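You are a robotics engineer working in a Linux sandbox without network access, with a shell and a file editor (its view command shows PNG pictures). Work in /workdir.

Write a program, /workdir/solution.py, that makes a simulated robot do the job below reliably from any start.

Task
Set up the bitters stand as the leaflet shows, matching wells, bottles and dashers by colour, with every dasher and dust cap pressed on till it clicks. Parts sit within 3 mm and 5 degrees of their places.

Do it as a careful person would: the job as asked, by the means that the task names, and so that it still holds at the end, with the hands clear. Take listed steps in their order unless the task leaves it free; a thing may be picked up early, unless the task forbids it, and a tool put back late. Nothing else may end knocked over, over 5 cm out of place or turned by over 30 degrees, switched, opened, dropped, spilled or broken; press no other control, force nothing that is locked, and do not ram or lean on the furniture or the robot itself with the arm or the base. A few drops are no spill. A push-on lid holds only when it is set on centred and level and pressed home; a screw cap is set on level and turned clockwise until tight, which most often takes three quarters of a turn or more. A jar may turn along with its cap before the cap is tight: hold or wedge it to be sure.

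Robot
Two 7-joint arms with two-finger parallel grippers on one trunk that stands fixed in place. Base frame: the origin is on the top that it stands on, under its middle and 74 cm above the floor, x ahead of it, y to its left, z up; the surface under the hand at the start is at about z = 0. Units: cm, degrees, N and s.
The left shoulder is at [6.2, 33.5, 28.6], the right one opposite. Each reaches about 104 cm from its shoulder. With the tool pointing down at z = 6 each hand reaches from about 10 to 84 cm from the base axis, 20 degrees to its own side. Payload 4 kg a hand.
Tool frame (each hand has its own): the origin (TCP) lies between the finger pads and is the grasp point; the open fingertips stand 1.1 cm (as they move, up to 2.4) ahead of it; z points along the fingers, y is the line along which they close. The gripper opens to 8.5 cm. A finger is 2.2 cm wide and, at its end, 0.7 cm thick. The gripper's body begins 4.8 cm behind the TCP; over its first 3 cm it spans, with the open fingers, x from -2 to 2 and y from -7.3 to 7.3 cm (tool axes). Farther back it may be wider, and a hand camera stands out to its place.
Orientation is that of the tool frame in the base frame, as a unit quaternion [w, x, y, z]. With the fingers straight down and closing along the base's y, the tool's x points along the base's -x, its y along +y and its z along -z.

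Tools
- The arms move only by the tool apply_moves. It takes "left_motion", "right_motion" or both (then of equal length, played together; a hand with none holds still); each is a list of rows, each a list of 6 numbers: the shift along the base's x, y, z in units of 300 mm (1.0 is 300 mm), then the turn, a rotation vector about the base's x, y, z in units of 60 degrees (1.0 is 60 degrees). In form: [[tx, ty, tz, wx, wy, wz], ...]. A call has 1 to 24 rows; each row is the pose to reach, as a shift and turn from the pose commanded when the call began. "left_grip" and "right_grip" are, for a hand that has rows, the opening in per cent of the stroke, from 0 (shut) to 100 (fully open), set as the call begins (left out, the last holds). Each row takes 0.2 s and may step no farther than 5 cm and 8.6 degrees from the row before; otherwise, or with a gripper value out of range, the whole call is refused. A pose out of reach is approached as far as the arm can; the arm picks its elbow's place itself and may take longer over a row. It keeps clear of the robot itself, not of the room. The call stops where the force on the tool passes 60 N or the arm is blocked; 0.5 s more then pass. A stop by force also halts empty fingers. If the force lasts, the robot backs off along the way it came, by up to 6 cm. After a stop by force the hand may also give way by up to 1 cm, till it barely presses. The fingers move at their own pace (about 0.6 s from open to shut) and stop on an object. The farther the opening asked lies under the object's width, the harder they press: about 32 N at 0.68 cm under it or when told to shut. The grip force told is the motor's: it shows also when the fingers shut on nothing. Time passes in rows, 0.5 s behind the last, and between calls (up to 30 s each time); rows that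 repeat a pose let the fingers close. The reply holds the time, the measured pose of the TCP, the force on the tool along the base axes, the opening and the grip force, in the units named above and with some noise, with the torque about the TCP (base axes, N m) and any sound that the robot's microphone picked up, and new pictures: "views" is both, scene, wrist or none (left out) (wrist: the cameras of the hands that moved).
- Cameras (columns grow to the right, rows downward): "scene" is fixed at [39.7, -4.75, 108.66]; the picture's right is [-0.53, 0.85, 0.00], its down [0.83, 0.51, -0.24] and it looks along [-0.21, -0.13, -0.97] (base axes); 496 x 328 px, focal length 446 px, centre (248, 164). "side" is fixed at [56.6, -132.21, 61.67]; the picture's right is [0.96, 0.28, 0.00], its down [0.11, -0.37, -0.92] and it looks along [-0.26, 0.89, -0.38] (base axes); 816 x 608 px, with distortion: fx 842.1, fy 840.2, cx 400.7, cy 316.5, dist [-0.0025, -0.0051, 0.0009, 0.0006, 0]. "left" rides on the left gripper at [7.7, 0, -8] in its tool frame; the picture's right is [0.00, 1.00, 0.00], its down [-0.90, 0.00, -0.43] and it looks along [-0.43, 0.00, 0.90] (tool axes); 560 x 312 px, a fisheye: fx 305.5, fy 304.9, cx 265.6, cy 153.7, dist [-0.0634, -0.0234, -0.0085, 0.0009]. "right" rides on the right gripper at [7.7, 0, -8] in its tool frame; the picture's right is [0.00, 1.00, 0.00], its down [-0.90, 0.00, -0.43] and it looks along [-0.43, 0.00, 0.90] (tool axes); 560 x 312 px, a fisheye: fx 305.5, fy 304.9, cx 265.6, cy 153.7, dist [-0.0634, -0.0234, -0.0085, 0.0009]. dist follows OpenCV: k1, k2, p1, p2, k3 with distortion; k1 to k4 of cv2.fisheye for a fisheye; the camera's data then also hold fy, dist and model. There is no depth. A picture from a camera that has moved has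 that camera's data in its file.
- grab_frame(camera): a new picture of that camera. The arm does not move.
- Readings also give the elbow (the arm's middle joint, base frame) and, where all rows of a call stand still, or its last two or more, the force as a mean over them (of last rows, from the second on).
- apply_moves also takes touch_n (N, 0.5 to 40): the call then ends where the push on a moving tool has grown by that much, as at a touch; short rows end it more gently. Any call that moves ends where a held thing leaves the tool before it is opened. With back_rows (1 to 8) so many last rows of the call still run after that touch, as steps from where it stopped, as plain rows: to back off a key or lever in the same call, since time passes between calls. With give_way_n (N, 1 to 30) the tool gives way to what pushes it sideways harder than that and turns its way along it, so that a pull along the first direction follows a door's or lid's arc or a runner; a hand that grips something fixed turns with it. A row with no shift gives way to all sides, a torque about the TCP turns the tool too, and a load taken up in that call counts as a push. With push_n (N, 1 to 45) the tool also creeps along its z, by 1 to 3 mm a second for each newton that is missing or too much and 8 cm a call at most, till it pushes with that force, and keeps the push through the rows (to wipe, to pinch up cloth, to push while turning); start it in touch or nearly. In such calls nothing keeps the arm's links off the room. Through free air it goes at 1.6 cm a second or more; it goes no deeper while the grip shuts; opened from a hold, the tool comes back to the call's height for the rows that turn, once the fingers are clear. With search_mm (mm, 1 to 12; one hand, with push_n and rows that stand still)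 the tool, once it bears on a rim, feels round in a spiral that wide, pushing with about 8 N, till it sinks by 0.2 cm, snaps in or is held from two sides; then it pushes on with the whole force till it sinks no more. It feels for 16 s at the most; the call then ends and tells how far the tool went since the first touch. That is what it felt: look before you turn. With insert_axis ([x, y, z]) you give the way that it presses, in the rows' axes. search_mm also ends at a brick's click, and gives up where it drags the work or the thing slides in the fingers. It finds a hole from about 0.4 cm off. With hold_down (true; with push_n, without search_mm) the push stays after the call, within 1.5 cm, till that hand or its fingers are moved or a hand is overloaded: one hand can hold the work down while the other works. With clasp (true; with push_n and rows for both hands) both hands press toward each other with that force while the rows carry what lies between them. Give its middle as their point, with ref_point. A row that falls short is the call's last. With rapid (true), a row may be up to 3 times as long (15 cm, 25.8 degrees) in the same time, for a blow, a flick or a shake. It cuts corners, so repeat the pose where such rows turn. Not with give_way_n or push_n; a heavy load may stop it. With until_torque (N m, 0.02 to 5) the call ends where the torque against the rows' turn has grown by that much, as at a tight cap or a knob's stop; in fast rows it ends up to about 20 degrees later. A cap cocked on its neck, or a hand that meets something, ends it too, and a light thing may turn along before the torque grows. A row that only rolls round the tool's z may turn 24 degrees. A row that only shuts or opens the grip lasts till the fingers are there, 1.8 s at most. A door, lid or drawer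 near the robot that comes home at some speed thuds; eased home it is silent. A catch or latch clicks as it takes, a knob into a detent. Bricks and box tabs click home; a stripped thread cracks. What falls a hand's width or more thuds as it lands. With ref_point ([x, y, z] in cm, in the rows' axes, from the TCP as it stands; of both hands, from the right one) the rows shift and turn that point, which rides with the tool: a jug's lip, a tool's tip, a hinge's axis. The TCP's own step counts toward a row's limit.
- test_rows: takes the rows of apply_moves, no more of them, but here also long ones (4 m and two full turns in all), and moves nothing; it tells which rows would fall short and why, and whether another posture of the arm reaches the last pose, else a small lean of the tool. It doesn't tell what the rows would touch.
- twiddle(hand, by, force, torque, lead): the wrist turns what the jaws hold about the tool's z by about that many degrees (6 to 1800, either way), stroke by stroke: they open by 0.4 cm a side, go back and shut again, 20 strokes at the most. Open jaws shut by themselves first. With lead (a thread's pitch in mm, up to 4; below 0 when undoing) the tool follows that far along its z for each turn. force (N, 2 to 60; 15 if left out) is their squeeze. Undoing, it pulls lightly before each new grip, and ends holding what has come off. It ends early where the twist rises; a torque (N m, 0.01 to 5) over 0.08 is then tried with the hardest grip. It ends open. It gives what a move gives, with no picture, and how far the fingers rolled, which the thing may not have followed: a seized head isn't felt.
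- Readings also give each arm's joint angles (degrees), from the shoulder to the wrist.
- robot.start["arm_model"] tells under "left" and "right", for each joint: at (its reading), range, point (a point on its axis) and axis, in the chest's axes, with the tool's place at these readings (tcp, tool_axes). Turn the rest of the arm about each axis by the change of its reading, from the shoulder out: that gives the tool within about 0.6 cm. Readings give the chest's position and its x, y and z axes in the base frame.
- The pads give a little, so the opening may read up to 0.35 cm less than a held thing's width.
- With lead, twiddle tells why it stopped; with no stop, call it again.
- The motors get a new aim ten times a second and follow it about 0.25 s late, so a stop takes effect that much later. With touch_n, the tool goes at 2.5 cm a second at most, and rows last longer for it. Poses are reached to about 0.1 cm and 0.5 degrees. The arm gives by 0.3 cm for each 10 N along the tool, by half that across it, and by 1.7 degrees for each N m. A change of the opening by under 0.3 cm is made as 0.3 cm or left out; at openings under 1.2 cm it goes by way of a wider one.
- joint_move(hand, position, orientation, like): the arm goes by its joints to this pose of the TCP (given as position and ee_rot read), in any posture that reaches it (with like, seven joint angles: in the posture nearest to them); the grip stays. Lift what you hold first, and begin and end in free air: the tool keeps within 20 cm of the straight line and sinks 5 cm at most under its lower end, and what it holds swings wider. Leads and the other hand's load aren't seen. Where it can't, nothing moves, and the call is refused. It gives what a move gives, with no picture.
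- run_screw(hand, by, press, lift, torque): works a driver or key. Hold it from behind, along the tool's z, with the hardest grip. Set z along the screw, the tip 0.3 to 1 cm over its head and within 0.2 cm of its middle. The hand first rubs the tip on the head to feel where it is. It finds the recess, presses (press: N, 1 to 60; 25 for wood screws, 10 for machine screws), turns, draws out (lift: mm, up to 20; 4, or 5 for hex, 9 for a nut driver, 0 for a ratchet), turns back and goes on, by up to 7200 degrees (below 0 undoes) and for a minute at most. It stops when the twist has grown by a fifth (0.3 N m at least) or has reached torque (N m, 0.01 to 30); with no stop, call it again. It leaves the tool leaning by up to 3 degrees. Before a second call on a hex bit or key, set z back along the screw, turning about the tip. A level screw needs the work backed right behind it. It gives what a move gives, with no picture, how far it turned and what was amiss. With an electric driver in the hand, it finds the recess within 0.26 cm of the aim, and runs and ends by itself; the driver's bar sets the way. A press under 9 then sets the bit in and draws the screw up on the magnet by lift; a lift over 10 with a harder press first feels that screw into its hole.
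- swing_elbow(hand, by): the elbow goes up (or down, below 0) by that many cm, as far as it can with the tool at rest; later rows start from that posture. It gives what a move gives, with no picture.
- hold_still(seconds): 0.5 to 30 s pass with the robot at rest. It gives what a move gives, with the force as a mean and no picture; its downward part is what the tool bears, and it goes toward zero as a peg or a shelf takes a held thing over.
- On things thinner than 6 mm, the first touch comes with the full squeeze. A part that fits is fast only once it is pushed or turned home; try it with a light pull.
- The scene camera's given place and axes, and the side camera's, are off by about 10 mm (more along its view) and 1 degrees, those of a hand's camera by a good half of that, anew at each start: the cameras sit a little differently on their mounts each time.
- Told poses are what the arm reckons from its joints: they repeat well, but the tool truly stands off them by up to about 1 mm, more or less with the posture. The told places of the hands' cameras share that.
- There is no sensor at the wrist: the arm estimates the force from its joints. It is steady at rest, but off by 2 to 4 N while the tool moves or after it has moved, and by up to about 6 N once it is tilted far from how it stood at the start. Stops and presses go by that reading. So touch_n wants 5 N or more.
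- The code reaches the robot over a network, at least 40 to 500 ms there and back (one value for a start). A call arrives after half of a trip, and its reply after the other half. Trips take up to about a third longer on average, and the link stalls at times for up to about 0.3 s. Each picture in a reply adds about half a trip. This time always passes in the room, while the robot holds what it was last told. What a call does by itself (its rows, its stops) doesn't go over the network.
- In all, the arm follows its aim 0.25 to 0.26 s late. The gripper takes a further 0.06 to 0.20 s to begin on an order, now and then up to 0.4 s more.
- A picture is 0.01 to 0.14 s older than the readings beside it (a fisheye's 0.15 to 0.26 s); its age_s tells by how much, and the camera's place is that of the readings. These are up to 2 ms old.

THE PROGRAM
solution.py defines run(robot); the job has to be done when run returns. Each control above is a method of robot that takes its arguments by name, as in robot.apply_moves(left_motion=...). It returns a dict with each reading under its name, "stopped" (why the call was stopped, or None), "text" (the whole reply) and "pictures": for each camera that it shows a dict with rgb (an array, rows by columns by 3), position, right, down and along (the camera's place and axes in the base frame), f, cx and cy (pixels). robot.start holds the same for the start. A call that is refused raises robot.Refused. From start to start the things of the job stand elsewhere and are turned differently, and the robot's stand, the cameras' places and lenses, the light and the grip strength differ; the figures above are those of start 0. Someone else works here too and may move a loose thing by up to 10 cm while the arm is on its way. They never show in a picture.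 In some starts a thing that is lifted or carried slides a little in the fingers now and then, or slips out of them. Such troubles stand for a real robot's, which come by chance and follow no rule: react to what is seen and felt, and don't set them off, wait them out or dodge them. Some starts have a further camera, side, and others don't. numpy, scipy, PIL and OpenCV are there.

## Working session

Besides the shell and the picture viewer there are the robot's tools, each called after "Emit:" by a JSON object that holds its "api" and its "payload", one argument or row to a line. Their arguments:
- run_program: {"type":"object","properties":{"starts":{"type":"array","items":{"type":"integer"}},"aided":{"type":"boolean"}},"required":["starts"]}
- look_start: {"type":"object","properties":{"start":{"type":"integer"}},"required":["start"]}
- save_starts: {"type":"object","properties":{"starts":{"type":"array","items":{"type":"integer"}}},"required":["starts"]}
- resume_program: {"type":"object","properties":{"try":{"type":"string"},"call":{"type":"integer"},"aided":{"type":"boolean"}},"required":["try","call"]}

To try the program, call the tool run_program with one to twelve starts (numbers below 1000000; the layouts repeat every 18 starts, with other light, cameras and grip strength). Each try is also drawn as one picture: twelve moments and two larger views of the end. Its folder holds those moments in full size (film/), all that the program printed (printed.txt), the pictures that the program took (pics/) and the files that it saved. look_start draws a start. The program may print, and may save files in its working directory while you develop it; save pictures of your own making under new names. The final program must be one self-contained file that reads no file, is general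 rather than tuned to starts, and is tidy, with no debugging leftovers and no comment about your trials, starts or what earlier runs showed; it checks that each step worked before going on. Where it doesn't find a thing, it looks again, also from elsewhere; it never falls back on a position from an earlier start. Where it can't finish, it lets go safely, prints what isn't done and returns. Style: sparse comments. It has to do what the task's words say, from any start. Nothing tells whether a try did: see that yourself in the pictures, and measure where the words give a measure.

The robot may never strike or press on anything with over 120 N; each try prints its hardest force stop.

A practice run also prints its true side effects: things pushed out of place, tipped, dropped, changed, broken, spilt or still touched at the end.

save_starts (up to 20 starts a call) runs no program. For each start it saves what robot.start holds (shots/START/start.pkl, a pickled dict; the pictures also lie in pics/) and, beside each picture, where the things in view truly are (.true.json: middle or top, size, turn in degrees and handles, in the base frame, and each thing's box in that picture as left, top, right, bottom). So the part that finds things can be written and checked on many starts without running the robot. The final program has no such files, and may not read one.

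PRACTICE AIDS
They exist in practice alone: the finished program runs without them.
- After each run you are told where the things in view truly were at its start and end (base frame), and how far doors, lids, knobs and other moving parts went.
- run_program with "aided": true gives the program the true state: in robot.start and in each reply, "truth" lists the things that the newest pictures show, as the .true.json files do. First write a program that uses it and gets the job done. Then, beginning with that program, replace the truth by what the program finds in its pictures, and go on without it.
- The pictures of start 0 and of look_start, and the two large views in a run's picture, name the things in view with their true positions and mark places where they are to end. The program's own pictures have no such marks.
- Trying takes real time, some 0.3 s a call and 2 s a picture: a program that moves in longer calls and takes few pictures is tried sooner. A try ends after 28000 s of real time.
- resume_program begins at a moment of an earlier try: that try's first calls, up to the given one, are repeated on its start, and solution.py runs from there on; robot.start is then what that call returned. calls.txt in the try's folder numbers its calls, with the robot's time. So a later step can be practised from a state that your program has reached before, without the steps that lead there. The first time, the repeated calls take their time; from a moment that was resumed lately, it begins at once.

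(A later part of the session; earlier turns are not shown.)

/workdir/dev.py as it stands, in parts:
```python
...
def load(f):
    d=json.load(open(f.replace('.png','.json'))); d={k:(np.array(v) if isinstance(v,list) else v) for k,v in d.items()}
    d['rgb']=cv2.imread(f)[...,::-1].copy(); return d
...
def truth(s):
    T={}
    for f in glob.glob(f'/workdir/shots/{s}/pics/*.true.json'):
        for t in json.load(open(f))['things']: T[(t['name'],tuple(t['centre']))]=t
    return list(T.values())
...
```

```bash
cd /workdir && cat src/30_picture.py src/35_fixtures.py
```

```text
WOOD = np.array([140.0, 115.0, 88.0])


def ramp(x, zero, one):
    return np.clip((x - zero) / (one - zero), 0, 1)


def wood_gain(images):
    """Channel gains that bring a camera's view of the table top to its usual colour."""
    pixels = np.vstack([image[::3, ::3].reshape(-1, 3) for image in images]) + 1.0
    r, g, b = pixels.T
    return WOOD / np.median(pixels[(r > 70) & (r > 1.08 * g) & (r < 1.55 * g) & (g > 1.15 * b) & (g < 1.75 * b)], 0)


class Picture:
    """A picture of a hand's camera."""

    def __init__(self, arm, data):
        self.arm, self.data = arm, data
        self.told = np.array([data["right"], data["down"], data["along"]], float)
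        self.tcp, self.axes, self.opening = arm.tcp, arm.axes, arm.opening
        self.depth = None

    @cached_property
    def rgb(self):
        return (self.data["rgb"] * self.arm.gain).astype(np.float32)

    @cached_property
    def maps(self):
        """How much each pixel looks like each material, from 0 to 1."""
        hue, saturation, value = cv2.split(cv2.cvtColor(cv2.GaussianBlur(self.rgb, (0, 0), 0.6), cv2.COLOR_RGB2HSV))

        chroma = saturation * value

        def hues(a, b, c, d):
            turned = (hue - a) % 360 + a
            return ramp(turned, a, b) * ramp(turned, d, c)

        vivid = ramp(saturation, 0.12, 0.24) * ramp(chroma, 6, 14)
        return {
            "red": hues(-25, -14, 11, 17) * vivid * ramp(chroma, 20, 38),
            "green": hues(62, 82, 165, 190) * vivid,
            "yellow": hues(36, 42, 62, 72) * vivid * ramp(chroma, 25, 45),
            "purple": hues(235, 252, 320, 345) * vivid,
            "glass": hues(4, 13, 30, 42) * ramp(saturation, 0.25, 0.4) * ramp(value, 110, 80),
            "steel": ramp(chroma, 40, 22),
            "black": ramp(chroma, 26, 14) * ramp(value, 135, 100),
            "hole": ramp(value, 105, 65),
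            "paper": ramp(saturation, 0.2, 0.12) * ramp(value, 70, 105),
            "wood": hues(18, 25, 37, 43) * ramp(saturation, 0.1, 0.18) * ramp(value, 45, 70),
        }

    @property
    def position(self):
        return self.data["position"] + self.arm.mount[:3] @ self.told

    def project(self, points, mount=None):
        mount, data = self.arm.mount if mount is None else mount, self.data
        local = ((points - data["position"]) @ self.told.T - mount[:3]) @ rotation(mount[3:])
        aside = np.hypot(local[..., 0], local[..., 1]) + 1e-9
        angle = np.minimum(np.arctan2(aside, local[..., 2]), 1.25)
        scale = angle * np.polyval([*data["dist"][::-1], 1], angle ** 2) / aside
        return local[..., :2] * scale[..., None] * [data["f"], data["fy"]] + [data["cx"], data["cy"]]

    def cover(self, balls):
        """Note how far away the hand and the given balls block the view."""
        height, width = self.data["rgb"].shape[:2]
        self.depth = np.zeros((height, width), np.float32)
        cv2.circle(self.depth, (int(self.data["cx"]), int(self.data["cy"])), int(0.9 * self.data["f"]), 1000.0, -1)
        distances, pixels = length(balls[:, :3] - self.position), self.project(balls[:, :3])
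        for i in np.argsort(-distances):
            if distances[i] > 2 * balls[i, 3] and abs(pixels[i] - [width / 2, height / 2]).max() < 1.08 * self.data["f"]:
                size = self.data["f"] * balls[i, 3] / distances[i]
                cv2.circle(self.depth, pixels[i].round().astype(int), int(size + 1), float(distances[i]), -1)
        for (low, high), side in itertools.product(hand_boxes(self.opening)[:3], (-1, 1)):
            corners = grid(*np.c_[low - 0.15, high + 0.15]) * [1, side, 1]
            outline = cv2.convexHull(self.project(self.tcp + corners @ self.axes.T).astype(np.int32))
            cv2.fillConvexPoly(self.depth, outline, 0.0)
        self.depth[[0, -1]] = self.depth[:, [0, -1]] = 0
        return self

    def locate(self, points):
        """The pixel (row, column) of each point, and whether the point is in view."""
        pixels = np.clip(self.project(points).round().astype(int), 0, np.subtract(self.depth.shape[::-1], 1))
        index = pixels[..., 1], pixels[..., 0]
        return index, length(points - self.position) < self.depth[index]

    def edges(self, points, outside, material, reach):
        """Where an outline truly runs near its expected points: pixels, their normals and the contrast."""
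        pixels = self.project(points)
        normals = unit(self.project(outside) - pixels)
        steps = np.arange(-reach - 2, reach + 2.1, 0.5)
        lines = (pixels[:, None] + steps[:, None] * normals[:, None]).astype(np.float32)
        colours = cv2.remap(cv2.GaussianBlur(self.rgb, (0, 0), 0.7), lines, None, cv2.INTER_LINEAR)
        inside = cv2.remap(self.maps[material], lines, None, cv2.INTER_LINEAR)
        contrast = length(colours[:, 4:] - colours[:, :-4])
        peak = (contrast[:, 1:-1] >= contrast[:, :-2]) & (contrast[:, 1:-1] > contrast[:, 2:])
        merit = peak * np.sqrt(contrast[:, 1:-1]) * (0.1 + inside[:, :-6]) * np.exp(-(steps[3:-3] / reach) ** 2)
        best, row = merit.argmax(1) + 1, np.arange(len(points))
        before, top, after = (contrast[row, best + i] for i in (-1, 0, 1))
        shift = steps[best + 2] + 0.25 * (before - after) / np.minimum(before - 2 * top + after, -1e-6)
        good = (merit.max(1) > 0) & self.locate(points)[1]
        return pixels + np.where(good, shift, 0)[:, None] * normals, normals, top * good
class Plane:
    """Square cells over the table."""

    def __init__(self, cell, x=(-10, 90), y=(-70, 70)):
        self.cell, self.origin = cell, np.array([x[0], y[0], 0.0])
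        xs, ys = np.arange(*x, cell), np.arange(*y, cell)
        self.points = grid(xs, ys, [0]).reshape(len(xs), len(ys), 3)

    def views(self, pictures, height):
        """For each picture, the pixel of each cell at a height, and how well it is seen."""
        points = self.points + height * UP
        for picture in pictures:
            index, seen = picture.locate(points)
            steep = (picture.position[2] - height) / length(points - picture.position)
            yield picture, index, (seen * ramp(steep, 0.35, 0.7)).astype(np.float32)

    def average(self, pictures, material, height, doubt=0.5):
        """How much each cell looks like a material at a height, and how often it was seen."""
        total, seen = 0, 0
        for picture, index, weight in self.views(pictures, height):
            total, seen = total + picture.maps[material][index] * weight, seen + weight
        return total / (seen + doubt), seen

    def ring(self, inner, outer):
        """A filter that averages over a ring."""
        steps = np.arange(-int(outer / self.cell), int(outer / self.cell) + 1) * self.cell
        radius = np.hypot(steps, steps[:, None])
        kernel = ((radius >= inner) & (radius <= outer)).astype(np.float32)
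        return kernel / kernel.sum()

    def best_row(self, scores, offsets):
        """The place (x, y, yaw) of a row of features whose scores add up best, and their mean."""
        best = (-np.inf, None)
        for yaw in np.arange(0, 360, 2.0):
            steps = np.round(np.outer(offsets, heading(yaw)[:2]) / self.cell).astype(int)
            total = sum(np.roll(score, -step, (0, 1)) for score, step in zip(scores, steps))
            if total.max() > best[0]:
                best = total.max(), np.r_[self.points.reshape(-1, 3)[total.argmax(), :2], yaw]
        return best[1], best[0] / len(offsets)


def ring_scores(plane, picture, index, weight):
    band, hole = plane.ring(2.65, 3.4), plane.ring(0, 2.0)
    seen = cv2.filter2D(weight, -1, band)
    scores = []
    for colour in COLOURS:
        flat = picture.maps[colour][index] * weight
        scores.append((cv2.filter2D(flat, -1, band) - 1.5 * cv2.filter2D(flat, -1, hole)) / np.maximum(seen, 0.6))
    return np.array(scores), seen


def find_stand(pictures):
    plane, total, seen = Plane(0.4), 0, 0.5
    for view in plane.views(pictures, STAND[2]):
        scores, weight = ring_scores(plane, *view)
        total, seen = total + ndimage.maximum_filter(scores, (1, 5, 5)) * weight, seen + weight
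    place, score = plane.best_row(total / seen, WELLS)
    print("stand", place, score)  # dev
    return place if score > 0.2 else None


def ring_outlines(colour):
    """Points on the two edges of a well's ring in the stand's frame, and points just off the ring."""
    spokes, middle = heading(np.arange(0, 360, 10)), [WELLS[COLOURS.index(colour)], 0, STAND[2]]
    return (middle + np.vstack([spokes * r for r in radii]) for radii in ((2.62, 3.42), (2.57, 3.47)))


def fit_stand(pictures, stand, arm=None):
    """The stand's exact place; with an arm, the mount of its camera is fitted too."""
    def solve(sights, scale):
        def misses(x):
            mount = x[3:] if arm else None
            parts = [dot(p.project(placed(x[:3], points), mount) - pixels, normals)
                     for p, points, pixels, normals in sights]
            return np.concatenate(parts + [x[3:] * 0.5])

        fit = optimize.least_squares(misses, np.r_[stand, arm.mount if arm else []], loss="cauchy", f_scale=scale)
        if arm:
            arm.mount = fit.x[3:]
        return fit.x[:3], np.median(abs(fit.fun))

    sights = []
    for picture, colour in itertools.product(pictures, COLOURS):
        middle = np.array([[WELLS[COLOURS.index(colour)], 0, STAND[2]]])
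        x, y, _ = placed(stand, middle)[0]
        plane = Plane(0.15, (x - 6, x + 6), (y - 6, y + 6))
        scores, seen = ring_scores(plane, *next(plane.views([picture], STAND[2])))
        score = scores[COLOURS.index(colour)] * (seen > 0.6) * (length(plane.points - [x, y, 0]) < 2.4)
        if score.max() > 0.5:
            pixel = picture.project(plane.points.reshape(-1, 3)[score.argmax()] + STAND[2] * UP)
            sights.append((picture, middle, pixel, np.eye(2)))
    if len(sights) < (8 if arm else 2):
        raise Trouble("the stand's rings are not in view")
    stand, _ = solve(sights, 2.0)

    for reach in (3, 2, 2):
        sights = []
        for picture, colour in itertools.product(pictures, COLOURS):
            points, outside = ring_outlines(colour)
            pixels, normals, contrast = picture.edges(placed(stand, points), placed(stand, outside), colour, reach)
            good = contrast > 12
            sights.append((picture, points[good], pixels[good], normals[good]))
        stand, miss = solve(sights, 0.5)
    print("fit_stand", stand, arm.mount.round(2).tolist() if arm else "", round(miss, 2), sum(len(s[1]) for s in sights))  # dev
    return stand


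def find_leaflet(pictures, stand):
    """The leaflet's place, from the edges of its page; it stands beside the stand."""
    def frame(margin):
        across, up = LEAFLET[0] / 2 + margin, margin / 30
        return np.vstack([leaflet_face(np.linspace(-19, 19, 12), [-up, 1 + up]),
                          leaflet_face([-across, across], np.linspace(0.05, 0.95, 8))])

    def best(places, margin):
        points = placed(places, np.vstack([frame(-margin), frame(margin)]))
        facing = 0.45 * UP - 0.89 * heading(places[:, 2] + 90)
        total, count = 0, 30
        for picture in pictures:
            index, seen = picture.locate(points)
            front = dot(unit(picture.position - points.mean(1)), facing) > 0.15
            inner, outer = np.split(picture.maps["paper"][index], 2, 1)
            seen = np.logical_and(*np.split(seen, 2, 1)) * front[:, None]
            total, count = total + ((inner - outer) * seen).sum(1), count + seen.sum(1)
        return places[np.argmax(total / count)], np.max(total / count)

    offsets = grid(np.arange(-30, 31, 3), np.arange(10, 41, 2.5), np.arange(-30, 31, 6))
    sides = [np.c_[placed(stand + [0, 0, turn], offsets * [1, 1, 0])[:, :2], offsets[:, 2] + stand[2] + turn]
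             for turn in (0, 180)]
    place, score = best(np.vstack(sides), 2.0)
    for margin in (1.2, 0.6):
        steps = np.arange(-3, 4) * margin / 2
        place, score = best(place + grid(steps, steps, 2 * steps), margin)
    print("leaflet", place, score)  # dev
    return place if score > 0.3 else None


def find_wall(pictures, leaflet):
    """The wall's normal and distance; it is taken to rise from the table's edge behind the leaflet."""
    plane = Plane(1.0, (-20, 100), (-80, 80))
    wood, _ = plane.average(pictures, "wood", 0, 0.1)
    top = np.vstack([plane.points[ndimage.binary_opening(wood > 0.6, iterations=2)],
                     placed(leaflet, [[0, LEAFLET[1] / 2, 0]])])
    normals = heading(leaflet[2] + 90 + np.arange(-20, 21))
    distances = (top @ normals.T).max(0)
    nearest = np.argmin(distances - normals[:, :2] @ leaflet[:2])
    return normals[nearest], distances[nearest] + 2


def find_block(pictures, dashers):
    """The drying block's place, from its row of holes, empty or not."""
    plane = Plane(0.3)
    dark, _ = plane.average(pictures, "hole", BLOCK[2])
    score = cv2.filter2D(dark, -1, plane.ring(0, 0.6)) - 2 * cv2.filter2D(dark, -1, plane.ring(1.1, 1.8))
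    for dasher in dashers:
        score[length(plane.points[..., :2] - dasher.foot[:2]) < 0.4] = 0.5
    score = np.minimum(ndimage.maximum_filter(score, 3), 0.6)
    place, score = plane.best_row([score] * len(HOLES), HOLES)
    print("block", place, score)  # dev
    return place if score > 0.35 else None
```

```bash
cd /workdir && cat src/37_parts.py src/40_room.py && cat /tmp/survey_dev.py off.py dev.py
```

```text
def probes(kind):
    """Spots of a kind's skin that face a viewer, and spots just beside it.

    Each is (along the axis, toward the viewer, sideways, the normal's first two shares, area, piece, beside).
    """
    rows = []
    for piece, (z0, r0, z1, r1, _) in enumerate(kind.skin):
        slant = np.hypot(z1 - z0, r1 - r0)
        up, out = (r0 - r1) / slant, (z1 - z0) / slant
        shares = np.arange(0.5, np.ceil(slant / 1.2)) / np.ceil(slant / 1.2)
        for z, r in zip(z0 + shares * (z1 - z0), r0 + shares * (r1 - r0)):
            area = r * slant / len(shares)
            for angle in np.radians(range(0, 360, 45) if up else (-55, -20, 20, 55)):
                rows.append((z, r * np.cos(angle), r * np.sin(angle), up, out * np.cos(angle), area, piece, 0))
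            if not up:
                rows += [(z, 0, side * (r + 0.55), 0.3, 1, area, piece, 1) for side in (-1, 1)]
    return np.array(rows)


def likeness(pictures, part, feet, axes):
    """How well the pictures agree with a part at each of several poses; near 1 is a full match."""
    spots = probes(part.kind)
    materials = np.array([piece[4] or part.colour for piece in part.kind.skin])[spots[:, 6].astype(int)]
    total, count = np.zeros((2, len(feet), len(spots)))
    for picture in pictures:
        view = picture.position - feet - part.kind.middle * axes
        rise = dot(unit(view), axes)[:, None]
        front = unit(unit(view) - rise * axes)
        points = feet[:, None] + spots[:, :3] @ np.stack([axes, front, np.cross(axes, front)], 1)
        (rows, columns), seen = picture.locate(points)
        facing = np.maximum(spots[:, 3] * np.where(spots[:, 7], abs(rise), rise) + spots[:, 4] * np.sqrt(1 - rise ** 2), 0)
        weight = seen * facing * spots[:, 5] * np.minimum(30 / length(view), 1.5)[:, None] ** 2
        for material in set(materials):
            own = materials == material
            total[:, own] += picture.maps[material][rows[:, own], columns[:, own]] * weight[:, own]
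        count += weight

    def mean(chosen):
        return total[:, chosen].sum(1) / (count[:, chosen].sum(1) + 0.05 * spots[chosen, 5].sum())

    scores = [mean((materials == m) & (spots[:, 7] == 0)) - 0.8 * mean((materials == m) & (spots[:, 7] == 1))
              for m in set(materials)]
    return (np.mean(scores, 0) + np.min(scores, 0)) / 2


def settle(pictures, part, reach, swing=0.0):
    """The part shifted (and, if it lies, turned) to where it matches best, and how well it does."""
    kind = part.kind
    while True:
        steps = np.linspace(-reach, reach, 7)
        turns = [0] if part.upright or not swing else np.linspace(-swing, swing, 25 if swing > 90 else 5)
        tries = grid(steps, steps, turns)
        axes = np.tile(part.axis, (len(tries), 1)) if part.upright else heading(bearing(part.axis) + tries[:, 2])
        feet = part.at(kind.middle) + tries * [1, 1, 0] - kind.middle * axes
        scores = likeness(pictures, part, feet, axes) - 0.003 * length(tries[:, :2]) / reach
        best = scores.argmax()
        part = replace(part, foot=feet[best], axis=axes[best])
        if reach < 0.35 or scores[best] < 0.1:
            return part, scores[best]
        reach, swing = reach / 2.5, min(swing / 2.5, 16)


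def find_parts(pictures, kind, colour, allowed, count=1):
    """The best matches for a part, standing or lying, among the places that are allowed."""
    plane = Plane(0.4)
    look, _ = plane.average(pictures, colour, kind.middle)
    spread = kind.radius / plane.cell
    look = ndimage.gaussian_filter(look, 0.7 * spread) - ndimage.gaussian_filter(look, 2.5 * spread)
    peaks = (look == ndimage.maximum_filter(look, int(2 * spread) + 2)) & (look > 0.02)
    spots = [spot for spot in plane.points[peaks][np.argsort(-look[peaks])] if allowed(spot)][:2 * count + 3]
    found = []
    for spot in spots:
        near = sorted((p for p in pictures if p.locate(spot + kind.middle * UP)[1]),
                      key=lambda p: length(p.position - spot))[:8]
        if not near:
            continue
        reach = 0.5 + 0.6 * kind.radius
        standing = [settle(near, Part(kind, colour, spot + z * UP), reach) for z in (0, 0.6)[:1 + (kind is DASHER)]]
        lying = Part(kind, colour, spot + [-kind.middle, 0, kind.radius], heading(0.0))
        lying, score = settle(near, lying, reach * (1 + (kind is BOTTLE)), 180)
        print("  ", kind.name, colour, spot[:2], [round(s, 2) for _, s in standing], round(score, 2))  # dev
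        found.append(max([*standing, (lying, score - 0.05)], key=lambda match: match[1]))
    chosen = []
    for part, score in sorted(found, key=lambda match: -match[1]):
        if score > 0.35 and all(length(part.at(kind.middle) - p.at(kind.middle)) > 1.2 for p, _ in chosen):
            chosen.append((part, score))
    return [part for part, _ in chosen[:count]]
def hand_boxes(opening):
    """Boxes (low and high corner, tool frame) round the half of the hand that lies at y > 0."""
    half, tip = opening / 2, np.interp(opening, [3, 6, STROKE], [2.4, 1.95, 1.1])
    return np.array([
        [[-1.1, half, tip - 1.5], [1.1, half + 0.9, tip]],
        [[-1.1, half, tip - 3.7], [1.1, half + 1.5, tip - 1.5]],
        [[-2.0, half, tip - 6.0], [2.0, half + 3.2, tip - 3.7]],
        [[-2.0, 0.0, -10.0], [2.0, 6.4 + 0.1 * opening, -3.8]],
        [[-5.6, 0.0, -13.0], [10.0, 2.5, -7.5]],
        [[-3.6, 0.0, -20.0], [3.6, 3.8, -7.5]],
        [[-4.5, 0.0, -17.5], [8.6, 4.7, -14.0]],
        [[-4.5, 0.0, -35.0], [4.5, 4.5, -20.0]]])


def chain(a, b, radius):
    points = np.linspace(a, b, int(length(np.subtract(b, a)) / radius) + 2)
    return np.c_[points, np.full(len(points), radius)]


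def slab(place, size, radius=0.9):
    """Balls along the top and the sides of a box."""
    inner = size - [1.3, 1.3, 0.65]
    spread = [np.linspace(-s / 2, s / 2, int(s / 1.2) + 2) for s in inner[:2]]
    points = grid(*spread, np.arange(inner[2], 0.5, -1.4))
    points = points[(points[:, 2] == inner[2]) | (abs(points[:, :2]) == inner[:2] / 2).any(1)]
    return np.c_[placed(place, points), np.full(len(points), radius)]


def leaflet_face(across, up):
    """Points of the leaflet's page in its own frame; up runs from 0 at its foot to 1."""
    across, up = grid(across, up).T
    return np.c_[across, up * 13.5 - LEAFLET[1] / 2, up * LEAFLET[2]]


MAST = np.vstack([chain([0, 0, 2], [0, 0, 4.5], 5.2), chain([3.5, 0, 12], [-30, 0, 86], 2.6),
                  slab([-1.8, 0, 0], np.array([18.6, 5.6, 3.0])) + [0, 0, 8.2, 0]])


class Room:
    """What is known of the table, and how near the arms come to it."""

    def __init__(self, arms):
        self.arms = arms
        self.stand = self.block = self.leaflet = None
        self.wall = None  # its normal, pointing into it, and its distance
        self.clutter = np.zeros((0, 4))
        self.bare = np.zeros((0, 3))
        self.parts = []

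    def well(self, colour):
        return placed(self.stand, [[WELLS[COLOURS.index(colour)], 0, 0]])[0]

    def fixtures(self):
        balls = [MAST, self.clutter]
        if self.stand is not None:
            balls.append(slab(self.stand, STAND))
        if self.block is not None:
            balls.append(slab(self.block, BLOCK))
        if self.leaflet is not None:
            page = placed(self.leaflet, leaflet_face(np.linspace(-20.5, 20.5, 22), np.linspace(0.02, 0.98, 16)))
            balls.append(np.c_[page, np.full(len(page), 1.3)])
        return np.vstack(balls)

    def body(self, arm):
        """Balls round the parts of an arm that stand out from its column."""
        wrist, elbow = arm.wrist(arm.pose), arm.read("elbow")
        boxes = hand_boxes(STROKE)[3:5]
        ends = arm.tcp + np.array([[0, boxes[0, 1, 1] - 2, -5], [0, 2 - boxes[0, 1, 1], -5], [6, 0, -12]]) @ arm.axes.T
        return np.vstack([chain(arm.shoulder, elbow, 6.0), chain(elbow, wrist, 5.5), chain(wrist, arm.tcp, 5.5),
                          np.c_[ends, [4.5, 4.5, 6]]])

    def obstacles(self, arm, skip=(), other_arm=True):
        balls = [self.fixtures()] + [p.balls() for p in self.parts if p not in skip]
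        for each in self.arms:
            balls.append(chain(each.shoulder * [1, 1, 0], each.shoulder, 5.4))
            if each is not arm and other_arm:
                balls.append(self.body(each) + [0, 0, 0, 1.5])
        return np.vstack(balls)

    def gaps(self, arm, poses, balls, opening, load=None, table=True):
        """For each pose, the least distance (up to 4) of the hand, its load and the arm from things."""
        axes, boxes = attitude(poses), hand_boxes(opening)
        local = (balls[:, :3] - poses[:, None, :3]) @ axes
        local[..., 1] = abs(local[..., 1])
        span = balls[:, 3] + 4
        near = ((local > boxes[:, 0].min(0) - span[:, None]) & (local < boxes[:, 1].max(0) + span[:, None])).all(-1)
        p, b = np.nonzero(near)
        out = np.maximum(np.maximum(boxes[:, 0] - local[p, b, None], local[p, b, None] - boxes[:, 1]), 0)
        gaps = np.full(len(poses), 4.0)
        np.minimum.at(gaps, p, length(out).min(-1) - balls[b, 3])

        if load is not None:
            for ball in load.balls():
                centre = poses[:, :3] + axes @ ball[:3]
                gaps = np.minimum(gaps, (length(balls[:, :3] - centre[:, None]) - balls[:, 3]).min(1) - ball[3])

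        corners = np.array([[b[i, 0], s * b[1, 1], b[j, 2]] for b in boxes for i in (0, 1) for j in (0, 1)
                            for s in (-1, 1)])
        corners = poses[:, None, :3] + corners @ axes.transpose(0, 2, 1)
        if table:
            gaps = np.minimum(gaps, corners[..., 2].min(1) * 2)

        elbow, wrist = arm.elbow(poses), arm.wrist(poses)
        tall = balls[(balls[:, 2] > 15) & (length(balls[:, :2] - arm.shoulder[:2]) > 0.1)]
        for a, b in ((arm.shoulder + 0 * elbow, elbow), (elbow, wrist)):
            link, to = (b - a)[:, None], tall[:, :3] - a[:, None]
            part = np.clip(dot(to, link) / dot(link, link), 0, 1)[..., None]
            gaps = np.minimum(gaps, (length(to - part * link) - tall[:, 3]).min(1) - 6.5)
        if self.wall is not None:
            normal, distance = self.wall
            sway = 8 * ((poses[:, 3] - arm.azimuth(poses) - 180) / 150) ** 2  # a wound wrist draws the elbow aside
            farthest = np.max([(corners @ normal).max(1), elbow @ normal + 5 + sway, wrist @ normal + 5], 0)
            gaps = np.minimum(gaps, distance - farthest)
        return gaps

    def berth(self, arm):
        """A pose high up and as far to the arm's own side as the wall allows."""
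        azimuth = np.arange(90, -60, -10) * np.sign(arm.shoulder[1])
        poses = np.c_[np.zeros((len(azimuth), 3)), azimuth + 180, np.full(len(azimuth), 60)]
        poses[:, :3] = arm.shoulder + 32 * heading(azimuth) + 55 * UP + arm.hand * attitude(poses)[..., 2]
        gaps = self.gaps(arm, poses, self.obstacles(arm, other_arm=False), STROKE)
        return poses[np.argmax(gaps)]

    def lifted(self, arm, pose, height):
        """The pose raised to a height, and drawn in or out as far as the arm's reach needs it."""
        pose = np.r_[pose[:2], max(height, pose[2]), pose[3:]]
        outward = heading(arm.azimuth(pose))
        tries = np.array([shifted(pose, d * outward) for d in sorted(range(-24, 13, 2), key=abs)])
        return tries[np.argmax(arm.slack(tries) > 0)]

    def routes(self, arm, goal, floor):
        """Ways to a goal, the lowest and plainest first, each as (rise, crossing, descent)."""
        start = arm.pose
        low = max(floor, min(start[2], goal[2]))
        heights = sorted({low, max(low, start[2]), max(low, goal[2]), *np.arange(np.ceil(low) + 1.5, 46, 2.5)})
        for swerve, height in itertools.product((None, 0, 1, 2), heights):
            a, b = self.lifted(arm, start, height), self.lifted(arm, goal, height)
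            if swerve is None:
                yield [start, a], [a, b], [b, goal]
                yield [start, a], self.arc(arm, a, b), [b, goal]
            elif swerve == 0:
                for corner in (np.r_[a[:3], b[3:]], np.r_[b[:3], a[3:]]):
                    yield [start, a], [a, corner, b], [b, goal]
            else:
                for middle in self.arc(arm, a, b, bulge=(-12, 12)[swerve - 1]),:
                    yield [start, a], middle, [b, goal]

    @staticmethod
    def arc(arm, a, b, bulge=0):
        """From one pose to another with the wrist swinging round the shoulder."""
        t = np.linspace(0, 1, 13)
        poses = a + t[:, None] * (b - a)
        ends = arm.wrist(np.array([a, b])) - arm.shoulder
        azimuth, radius, height = (np.interp(t, [0, 1], v) for v in (bearing(ends), length(ends[:, :2]), ends[:, 2]))
        radius = radius + bulge * np.sin(np.pi * t)
        wrist = arm.shoulder + radius[:, None] * heading(azimuth) + height[:, None] * UP
        poses[:, :3] = wrist + arm.hand * attitude(poses)[..., 2]
        return poses

    def route(self, arm, goal, opening, floor=0.0, skip=()):
        """Legs to a goal that keep clear of everything."""
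        balls = self.obstacles(arm, skip)
        ends = np.array([arm.pose, goal])
        gaps, slack = self.gaps(arm, ends, balls, opening, arm.load, table=False), min(arm.slack(ends).min(), 0)
        for wanted in (2.0, 0.8):
            for legs in self.routes(arm, goal, floor):
                paths = [between(leg, 1.5) for leg in legs]
                if arm.slack(np.vstack(paths)).min() < slack - 5:
                    continue
                away = length(paths[1][:, None, :3] - ends[:, :3])
                needs = (min(gaps[0], 0.4) - 0.15, np.minimum((gaps - 0.15 + 0.25 * away).min(1), wanted),
                         min(gaps[1], 0.4) - 0.15)
                if all((self.gaps(arm, paths[i], balls, opening, arm.load, table=False) >= needs[i]).all()
                       for i in (1, 0, 2)) and arm.can_follow(np.vstack(paths)):
                    return legs
        raise Trouble(f"no free way for the {arm.name} arm")
import pickle, time
np.set_printoptions(precision=1, suppress=True, linewidth=200)
def run(robot):
    arms = [Arm(robot, n) for n in ("left", "right")]
    room = Room(arms); T = {}
    def look(a):
        r = robot.grab_frame(camera=a.name)
        for t in r.get("truth", []): T[t["name"], tuple(t["centre"])] = t
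    for t in robot.start["truth"]: T[t["name"], tuple(t["centre"])] = t
    drift = []
    def go(a, p):
        t0 = time.time(); legs = room.route(a, p, STROKE, floor=19); dt = time.time() - t0
        if dt > 1: print("slow plan", dt, p)
        for leg in legs:
            if abs(np.subtract(leg[0], leg[-1])).max() > 0.02:
                a.follow(between(leg, 4.4)); drift.append(length(a.read("elbow") - a.elbow(a.pose)))
    for a in arms: a.move(np.r_[a.pose[:2], 37, a.pose[3:]])
    for a in arms:
        az = a.azimuth(a.pose); rels = [45, 135, 225, 315]
        if a.pose[3] - az > 180: rels = rels[::-1]
        for r in rels:
            a.follow(between([a.pose, np.r_[a.pose[:3], az + r, 0]], 4)); look(a); drift.append(length(a.read("elbow") - a.elbow(a.pose)))
    drift.clear()
    by = lambda n: [t for t in T.values() if t["name"] == n][0]
    S, L = by("bitters stand"), by("leaflet")
    room.stand = np.r_[S["centre"][:2], S["yaw"]]; room.leaflet = np.r_[L["centre"][:2], L["yaw"]]
    n = heading(np.round(L["yaw"] / 45) * 45 + 90); room.wall = (n, n @ L["centre"] + (11 if abs(L["yaw"]) > 20 else 14))
    for t in T.values():
        if "bottle" in t["name"]: room.parts.append(Part(BOTTLE, "x", np.array(t["centre"]) * [1, 1, 0]))
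    def park(a):
        go(a, room.berth(a)); print("park", a.name, a.pose)
    for a, b in (arms[::-1], arms):
        park(b); side = np.sign(a.shoulder[1])
        views = [(30, 21 * side, 36, 180 * side, 0), (30, 26 * side, 36, 270 * side, 0), (25, 8 * side, 30, 120 * side, 0), (52, 20 * side, 36, 200 * side, 0)]
        c = np.r_[room.stand[:2], 0]; az = bearing(c - a.shoulder)
        views += [np.r_[c[:2], z, az + r, 0] for r, z in ((40, 24), (110, 17), (180, 24), (250, 17), (320, 24))]
        for v in views:
            v = a.unwound(v)
            if a.slack(v) < 0 or room.gaps(a, v[None], room.obstacles(a), STROKE)[0] < 1.5: print("skip", a.name, v); continue
            try: go(a, v); look(a)
            except Trouble as e: print(e, v)
        drift.clear()
    pickle.dump(list(T.values()), open("truth.pkl", "wb"))
"offline helpers: recorded runs"
import sys, glob, pickle, os, importlib, types, time
import numpy as np, cv2
from dev import load, tile, save
np.set_printoptions(precision=2,suppress=True,linewidth=200)
def lib():
    m=types.ModuleType('S'); sys.modules['S']=m
    for f in sorted(glob.glob('/workdir/src/*.py')):
        if 'dev' not in os.path.basename(f): exec(compile(open(f).read(),f,'exec'),m.__dict__)
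    return m
RUNS={int(d.split('start')[1]):d for d in glob.glob('/workdir/runs/01[456]_start*')}
def raw(d):
    fs=sorted(f for f in glob.glob(d+'/pics/*.png') if f.endswith(('left.png','right.png')))
    return [(int(os.path.basename(f).split('_')[0]),'left' if 'left' in os.path.basename(f) else 'right',load(f)) for f in fs]
def things(d): return pickle.load(open(d+'/truth.pkl','rb'))
class FakeArm:
    def __init__(s,name): s.name=name; s.mount=np.zeros(6); s.gain=None; s.opening=8.5; s.shoulder=np.array([6.2,33.5 if name=='left' else -33.5,28.6])
_c,_s=np.cos(np.radians(25.3)),np.sin(np.radians(25.3))
def camtool():
    st=pickle.load(open('/workdir/shots/0/start.pkl','rb')); p=st['pictures']['right']
    from scipy.spatial.transform import Rotation as R
    A=R.from_quat(np.roll(st['right_ee_rot'],-1)).as_matrix()
    return np.array([p['right'],p['down'],p['along']])@A,(np.array(p['position'])-st['right_position'])@A
CT=camtool()
def pictures(S,d):
    arms={n:FakeArm(n) for n in('left','right')}; out=[]; R=raw(d)
    for n,a in arms.items(): a.gain=S.wood_gain([p['rgb'] for k,c,p in R if c==n][:5])
    for k,c,p in R:
        a=arms[c]; told=np.array([p['right'],p['down'],p['along']]); a.axes=told.T@CT[0]; a.tcp=p['position']-a.axes@CT[1]
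        q=S.Picture(a,p); q.n=k; out.append(q.cover(np.zeros((0,4))))
    return arms,out
def true_parts(S,T):
    out=[]
    for t in T:
        n=t['name']; c=np.array(t['centre'],float)
        k=S.BOTTLE if 'bottle' in n else S.DASHER if 'dasher' in n else S.CAP if n=='dust cap' else None
        if k is None: continue
        h={'bottle':13.5,'dasher':5.9,'dust cap':2.1}[k.name]/2
        ax=S.UP.copy() if t['tilt']<30 else S.heading(t['yaw']+90)
        p=S.Part(k,n.split()[0] if k is not S.CAP else 'black',c-h*ax,ax)
        if p.upright: p.foot[2]=t['foot_top_z'][0]
        if not any(q.kind is k and S.length(q.foot-p.foot)<.5 for q in out): out.append(p)
    return out
def place(T,n):
    t=[t for t in T if t['name']==n]
    return np.r_[t[0]['centre'][:2],t[0]['yaw']] if t else None
def calibrated(S,s):
    M=pickle.load(open('/workdir/mounts.pkl','rb')); arms,P=pictures(S,RUNS[s])
    for n,a in arms.items(): a.mount=M[s][n]
    return arms,P,things(RUNS[s])
def crop(p,c,r,size=140,marks=()):
    uv=p.project(np.array(c)); k=size/2/(r*305/np.linalg.norm(c-p.position))
    A=np.array([[k,0,size/2-k*uv[0]],[0,k,size/2-k*uv[1]]]); im=cv2.warpAffine(np.clip(p.rgb*1.2,0,255).astype('u1'),A,(size,size),flags=cv2.INTER_CUBIC)
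    for pts,col in marks:
        for q in np.atleast_2d(pts): cv2.circle(im,tuple((A@[*q,1]*8).round().astype(int)),4,col,-1,cv2.LINE_AA,3)
    return im
import numpy as np, json, cv2, pickle, glob
from scipy.spatial.transform import Rotation as Ro
np.set_printoptions(precision=3,suppress=True,linewidth=200)
def load(f):
    d=json.load(open(f.replace('.png','.json'))); d={k:(np.array(v) if isinstance(v,list) else v) for k,v in d.items()}
    d['rgb']=cv2.imread(f)[...,::-1].copy(); return d
def proj(p,P):
    P=np.asarray(P,float)-p['position']; x,y,z=P@p['right'],P@p['down'],P@p['along']
    k=p.get('dist')
    if p.get('model')=='fisheye':
        r=np.hypot(x,y)+1e-9; t=np.arctan2(r,z); t2=t*t; s=t*(1+t2*(k[0]+t2*(k[1]+t2*(k[2]+t2*k[3]))))/r; a,b=x*s,y*s
    else:
        a,b=x/z,y/z
        if k is not None:
            r=a*a+b*b; s=1+r*(k[0]+r*(k[1]+r*k[4])); a,b=a*s+2*k[2]*a*b+k[3]*(r+2*a*a),b*s+k[2]*(r+2*b*b)+2*k[3]*a*b
    return np.stack([p['cx']+p['f']*a,p['cy']+p.get('fy',p['f'])*b],-1)
def truth(s):
    T={}
    for f in glob.glob(f'/workdir/shots/{s}/pics/*.true.json'):
        for t in json.load(open(f))['things']: T[(t['name'],tuple(t['centre']))]=t
    return list(T.values())
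def plane(p,c,w,z0,z1,ppc=60,grid=1):
    "picture resampled on the vertical plane through c facing the camera"
    d=np.array(c[:2])-p['position'][:2]; d/=np.linalg.norm(d); u=np.array([d[1],-d[0],0])
    U,Z=np.meshgrid(np.arange(-w,w,1/ppc),np.arange(z1,z0,-1/ppc))
    uv=proj(p,np.array([c[0],c[1],0])+U[...,None]*u+Z[...,None]*np.array([0,0,1.])).astype('f4')
    im=cv2.remap(p['rgb'],uv[...,0],uv[...,1],cv2.INTER_CUBIC)
    im=(255*(im/255.)**0.7).astype('u1'); o=im.copy()
    for z in np.arange(np.ceil(z0),z1,grid):
        y=int((z1-z)*ppc); cv2.line(o,(0,y),(im.shape[1],y),(0,255,255),1); cv2.putText(im,'%g'%z,(2,y),0,.45,(255,255,255),1)
    for x in np.arange(-np.floor(w),w,grid): cv2.line(o,(int((x+w)*ppc),0),(int((x+w)*ppc),im.shape[0]),(0,255,255),1)
    return cv2.addWeighted(im,.75,o,.25,0)
def save(im,f='a'): cv2.imwrite(f'/workdir/v/{f}.png',np.ascontiguousarray(im[...,::-1]))
def tile(ims,n):
    h=max(i.shape[0] for i in ims); w=max(i.shape[1] for i in ims)
    W=np.zeros((h*((len(ims)+n-1)//n),w*n,3),'u1')
    for k,i in enumerate(ims): W[k//n*h:k//n*h+i.shape[0],k%n*w:k%n*w+i.shape[1]]=i
    return W
def top(p,c,yaw,wx,wy,z,ppc=40):
    u=np.array([np.cos(np.radians(yaw)),np.sin(np.radians(yaw)),0]); v=np.array([-u[1],u[0],0])
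    U,V=np.meshgrid(np.arange(-wx,wx,1/ppc),np.arange(wy,-wy,-1/ppc))
    uv=proj(p,np.array([c[0],c[1],z])+U[...,None]*u+V[...,None]*v).astype('f4')
    im=cv2.remap(p['rgb'],uv[...,0],uv[...,1],cv2.INTER_CUBIC); o=im.copy()
    for x in np.arange(-np.floor(wx),wx,1): cv2.line(o,(int((x+wx)*ppc),0),(int((x+wx)*ppc),im.shape[0]),(0,255,255),1); cv2.putText(im,'%g'%x,(int((x+wx)*ppc),12),0,.4,(255,255,255),1)
    for y in np.arange(-np.floor(wy),wy,1): cv2.line(o,(0,int((y+wy)*ppc)),(im.shape[1],int((y+wy)*ppc)),(0,255,255),1)
    return cv2.addWeighted(im,.8,o,.2,0)
```

View /workdir/start0/pics/000_side.png

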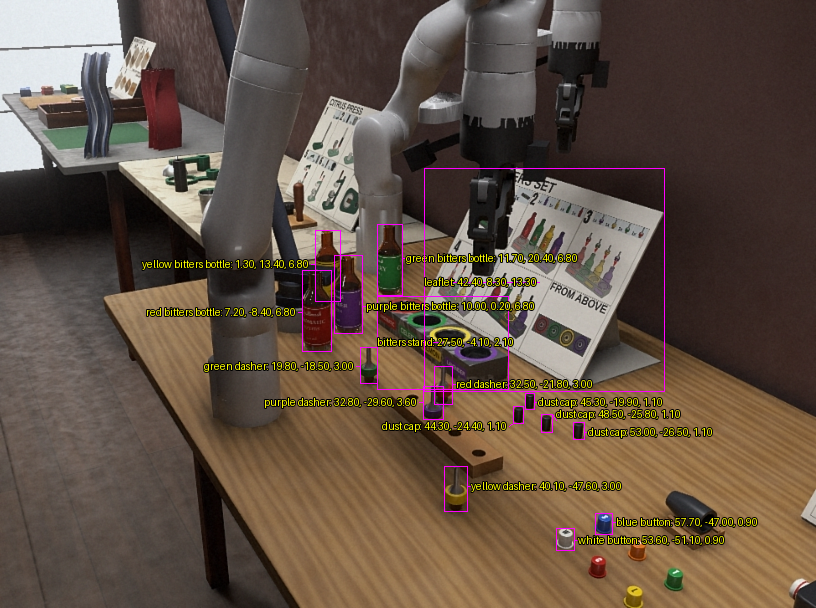

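```bash
cd /workdir && cat /tmp/t4.py; cat /tmp/t1.py; ls runs; ls runs/015_start26 runs/015_start26/pics | head -70; python3 -c "
import pickle
for t in pickle.load(open('runs/015_start26/truth.pkl','rb')): print({k:v for k,v in t.items() if k!='box'})
"
```

```text
import sys; sys.path.insert(0,'/workdir')
from off import *
import io,contextlib
S=lib()
for s in sorted(RUNS):
    arms,P=pictures(S,RUNS[s]); T=things(RUNS[s]); A=[p for p in P if p.n<=18]
    t0=time.time(); o=io.StringIO()
    with contextlib.redirect_stdout(o):
        st=S.find_stand(A); t1=time.time(); L=S.find_leaflet(A,st); t2=time.time()
    Lt=place(T,'leaflet'); n,d=S.find_wall(A,L)
    print(s,'err',((L-Lt+180)%360-180).round(1),o.getvalue().split()[-1][:4],'wall',S.bearing(n).round(),(d-n[:2]@Lt[:2]).round(1),'t %.1f %.1f %.1f'%(t1-t0,t2-t1,time.time()-t2))
import sys; sys.path.insert(0,'/workdir')
from off import *
S=lib(); M={}
for s in sorted(RUNS):
    arms,P=pictures(S,RUNS[s]); T=things(RUNS[s]); t=[t for t in T if t['name']=='bitters stand'][0]
    print(s,t['centre'][:2],t['yaw'],end=' '); t0=time.time()
    st=S.find_stand([p for p in P if p.n<=18]); t1=time.time()
    for a in arms.values():
        Q=[p for p in P if p.arm is a and p.n>0]
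        S.fit_stand(Q,st,a)
    M[s]={n:a.mount for n,a in arms.items()}
print(t1-t0,time.time()-t1)
pickle.dump(M,open('/workdir/mounts.pkl','wb'))
002_start9
003_start9
004_start9
005_start9
006_start9
007_start9
008_start17
009_start9
010_start9
011_start9
012_start0
012_start10
013_start0
014_start18
014_start28
014_start35
015_start19
015_start20
015_start21
015_start22
015_start23
015_start24
015_start25
015_start26
015_start27
015_start29
015_start30
015_start31
016_start32
016_start33
016_start34
017_start25
runs/015_start26:
calls.txt
film
film.png
pics
printed.txt
solution.py
truth.pkl

runs/015_start26/pics:
000_left.json
000_left.png
000_right.json
000_right.png
000_scene.json
000_scene.png
000_side.json
000_side.png
004_left.json
004_left.png
007_left.json
007_left.png
009_left.json
009_left.png
012_left.json
012_left.png
014_right.json
014_right.png
017_right.json
017_right.png
019_right.json
019_right.png
022_right.json
022_right.png
029_right.json
029_right.png
033_right.json
033_right.png
037_right.json
037_right.png
040_right.json
040_right.png
044_right.json
044_right.png
048_right.json
048_right.png
053_right.json
053_right.png
058_right.json
058_right.png
063_right.json
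063_right.png
072_left.json
072_left.png
076_left.json
076_left.png
080_left.json
080_left.png
083_left.json
083_left.png
088_left.json
088_left.png
093_left.json
093_left.png
097_left.json
097_left.png
102_left.json
102_left.png
106_left.json
106_left.png
{'name': 'bitters stand', 'centre': [36.4, -9.4, 2.1], 'size': [29.6, 7.4, 4.2], 'yaw': -102.0, 'tilt': 0, 'foot_top_z': [0.0, 4.2]}
{'name': 'red bitters bottle', 'centre': [18.0, 12.1, 6.8], 'size': [4.7, 4.7, 13.5], 'yaw': 101.0, 'tilt': 0, 'foot_top_z': [0.0, 13.5]}
{'name': 'green bitters bottle', 'centre': [33.4, 29.5, 6.8], 'size': [4.7, 4.7, 13.5], 'yaw': -2.0, 'tilt': 0, 'foot_top_z': [0.0, 13.5]}
{'name': 'yellow bitters bottle', 'centre': [18.2, 35.0, 6.8], 'size': [4.7, 4.7, 13.5], 'yaw': -16.0, 'tilt': 0, 'foot_top_z': [0.0, 13.5]}
{'name': 'purple bitters bottle', 'centre': [34.4, 17.0, 6.8], 'size': [4.7, 4.7, 13.5], 'yaw': 136.0, 'tilt': 0, 'foot_top_z': [0.0, 13.5]}
{'name': 'red dasher', 'centre': [18.4, -26.3, 3.0], 'size': [2.7, 2.7, 5.9], 'yaw': -15.0, 'tilt': 0, 'foot_top_z': [0.0, 5.9]}
{'name': 'dust cap', 'centre': [36.5, -27.6, 1.1], 'size': [1.3, 1.3, 2.1], 'yaw': -44.0, 'tilt': 0, 'foot_top_z': [0.0, 2.1]}
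{'name': 'green dasher', 'centre': [25.0, -3.9, 3.0], 'size': [2.7, 2.7, 5.9], 'yaw': 141.0, 'tilt': 0, 'foot_top_z': [0.0, 5.9]}
{'name': 'dust cap', 'centre': [37.8, -38.3, 1.1], 'size': [1.3, 1.3, 2.1], 'yaw': -34.0, 'tilt': 0, 'foot_top_z': [0.0, 2.1]}
{'name': 'yellow dasher', 'centre': [28.3, -46.4, 1.3], 'size': [2.7, 2.7, 5.9], 'yaw': -163.0, 'tilt': 90, 'foot_top_z': [-0.3, 2.9]}
{'name': 'dust cap', 'centre': [42.0, -28.9, 1.1], 'size': [1.3, 1.3, 2.1], 'yaw': 108.0, 'tilt': 0, 'foot_top_z': [0.0, 2.1]}
{'name': 'purple dasher', 'centre': [22.5, -15.0, 3.0], 'size': [2.7, 2.7, 5.9], 'yaw': 16.0, 'tilt': 0, 'foot_top_z': [0.0, 5.9]}
{'name': 'dust cap', 'centre': [45.3, -32.9, 1.1], 'size': [1.3, 1.3, 2.1], 'yaw': -133.0, 'tilt': 0, 'foot_top_z': [0.0, 2.1]}
{'name': 'leaflet', 'centre': [61.3, -7.9, 13.3], 'size': [42.0, 19.3, 26.5], 'yaw': -92.0, 'tilt': 0, 'foot_top_z': [0.0, 26.5]}
{'name': 'nozzle', 'centre': [36.3, -58.6, 2.5], 'size': [3.1, 3.1, 5.4], 'yaw': 172.0, 'tilt': 90, 'foot_top_z': [1.0, 4.1]}
{'name': 'nozzle rest', 'centre': [36.3, -59.5, 0.7], 'size': [5.0, 5.0, 1.4], 'yaw': -90.0, 'tilt': 0, 'foot_top_z': [0.0, 1.4]}
{'name': 'drying block', 'centre': [24.1, -30.1, 1.0], 'size': [21.8, 4.8, 2.0], 'yaw': -91.0, 'tilt': 0, 'foot_top_z': [0.0, 2.0]}
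{'name': 'blue button', 'centre': [27.6, -54.0, 0.9], 'size': [1.9, 1.9, 1.7], 'yaw': -90.0, 'tilt': 0, 'foot_top_z': [0.0, 1.7]}
```

```bash
cd /workdir && cat >> off.py <<'E'
def phase_a(P): return [p for a in {p.arm for p in P} for p in [q for q in P if q.arm is a][:5]]
E
sed -i 's/A=\[p for p in P if p.n<=18\]/A=phase_a(P)/' /tmp/t4.py && sed -i 's/return place if score > 0.3 else None/return place if score > 0.15 else None/' src/35_fixtures.py && python3 /tmp/t4.py
```

```text
18 err [-0.   0.  -0.2] 0.54 wall 49.0 16.7 t 0.7 1.0 0.0
19 err [-0.1 -0.1  2.2] 0.31 wall 6.0 11.9 t 0.8 1.1 0.0
20 err [-0.3 -0.3 -0.2] 0.46 wall -0.0 16.6 t 0.8 0.9 0.0
21 err [ 0.5 -0.7  0.4] 0.32 wall -1.0 16.2 t 0.8 0.9 0.0
22 err [-0.1 -0.4  0.6] 0.58 wall -0.0 16.3 t 0.8 0.9 0.0
23 err [-0.5 -1.3  0.6] 0.39 wall -0.0 16.4 t 0.7 0.8 0.0
24 err [ 0.1 -0.4 -1. ] 0.33 wall 1.0 21.2 t 0.7 0.8 0.0
25 err [-0.1  0.4  0.6] 0.39 wall 1.0 24.9 t 0.7 0.9 0.0
26 err [ 0.2 -1.  -1.6] 0.24 wall 0.0 13.4 t 0.8 1.0 0.0
27 err [ 0.  -0.6  0.8] 0.52 wall -0.0 15.1 t 0.8 0.9 0.0
28 err [ 0.2  0.9 -0.8] 0.33 wall 94.0 14.1 t 0.9 0.9 0.0
29 err [-0.7 -1.4 -0.4] 0.27 wall -1.0 15.0 t 0.7 0.9 0.0
30 err [-0.3 -0.4 -1.2] 0.49 wall -0.0 19.6 t 0.7 0.8 0.0
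31 err [ 0.4  0.3 -1.4] 0.35 wall -1.0 14.7 t 0.7 0.9 0.0
32 err [0.2 0.1 0.4] 0.33 wall -1.0 20.6 t 0.7 0.9 0.0
33 err [-0.2 -0.2 -0.6] 0.45 wall -1.0 13.6 t 0.9 1.1 0.0
34 err [ 0.4 -0.6 -0.4] 0.52 wall -0.0 16.7 t 0.9 1.0 0.0
35 err [ 0.4  0.4 -0.2] 0.43 wall 89.0 13.0 t 0.8 0.8 0.0
```

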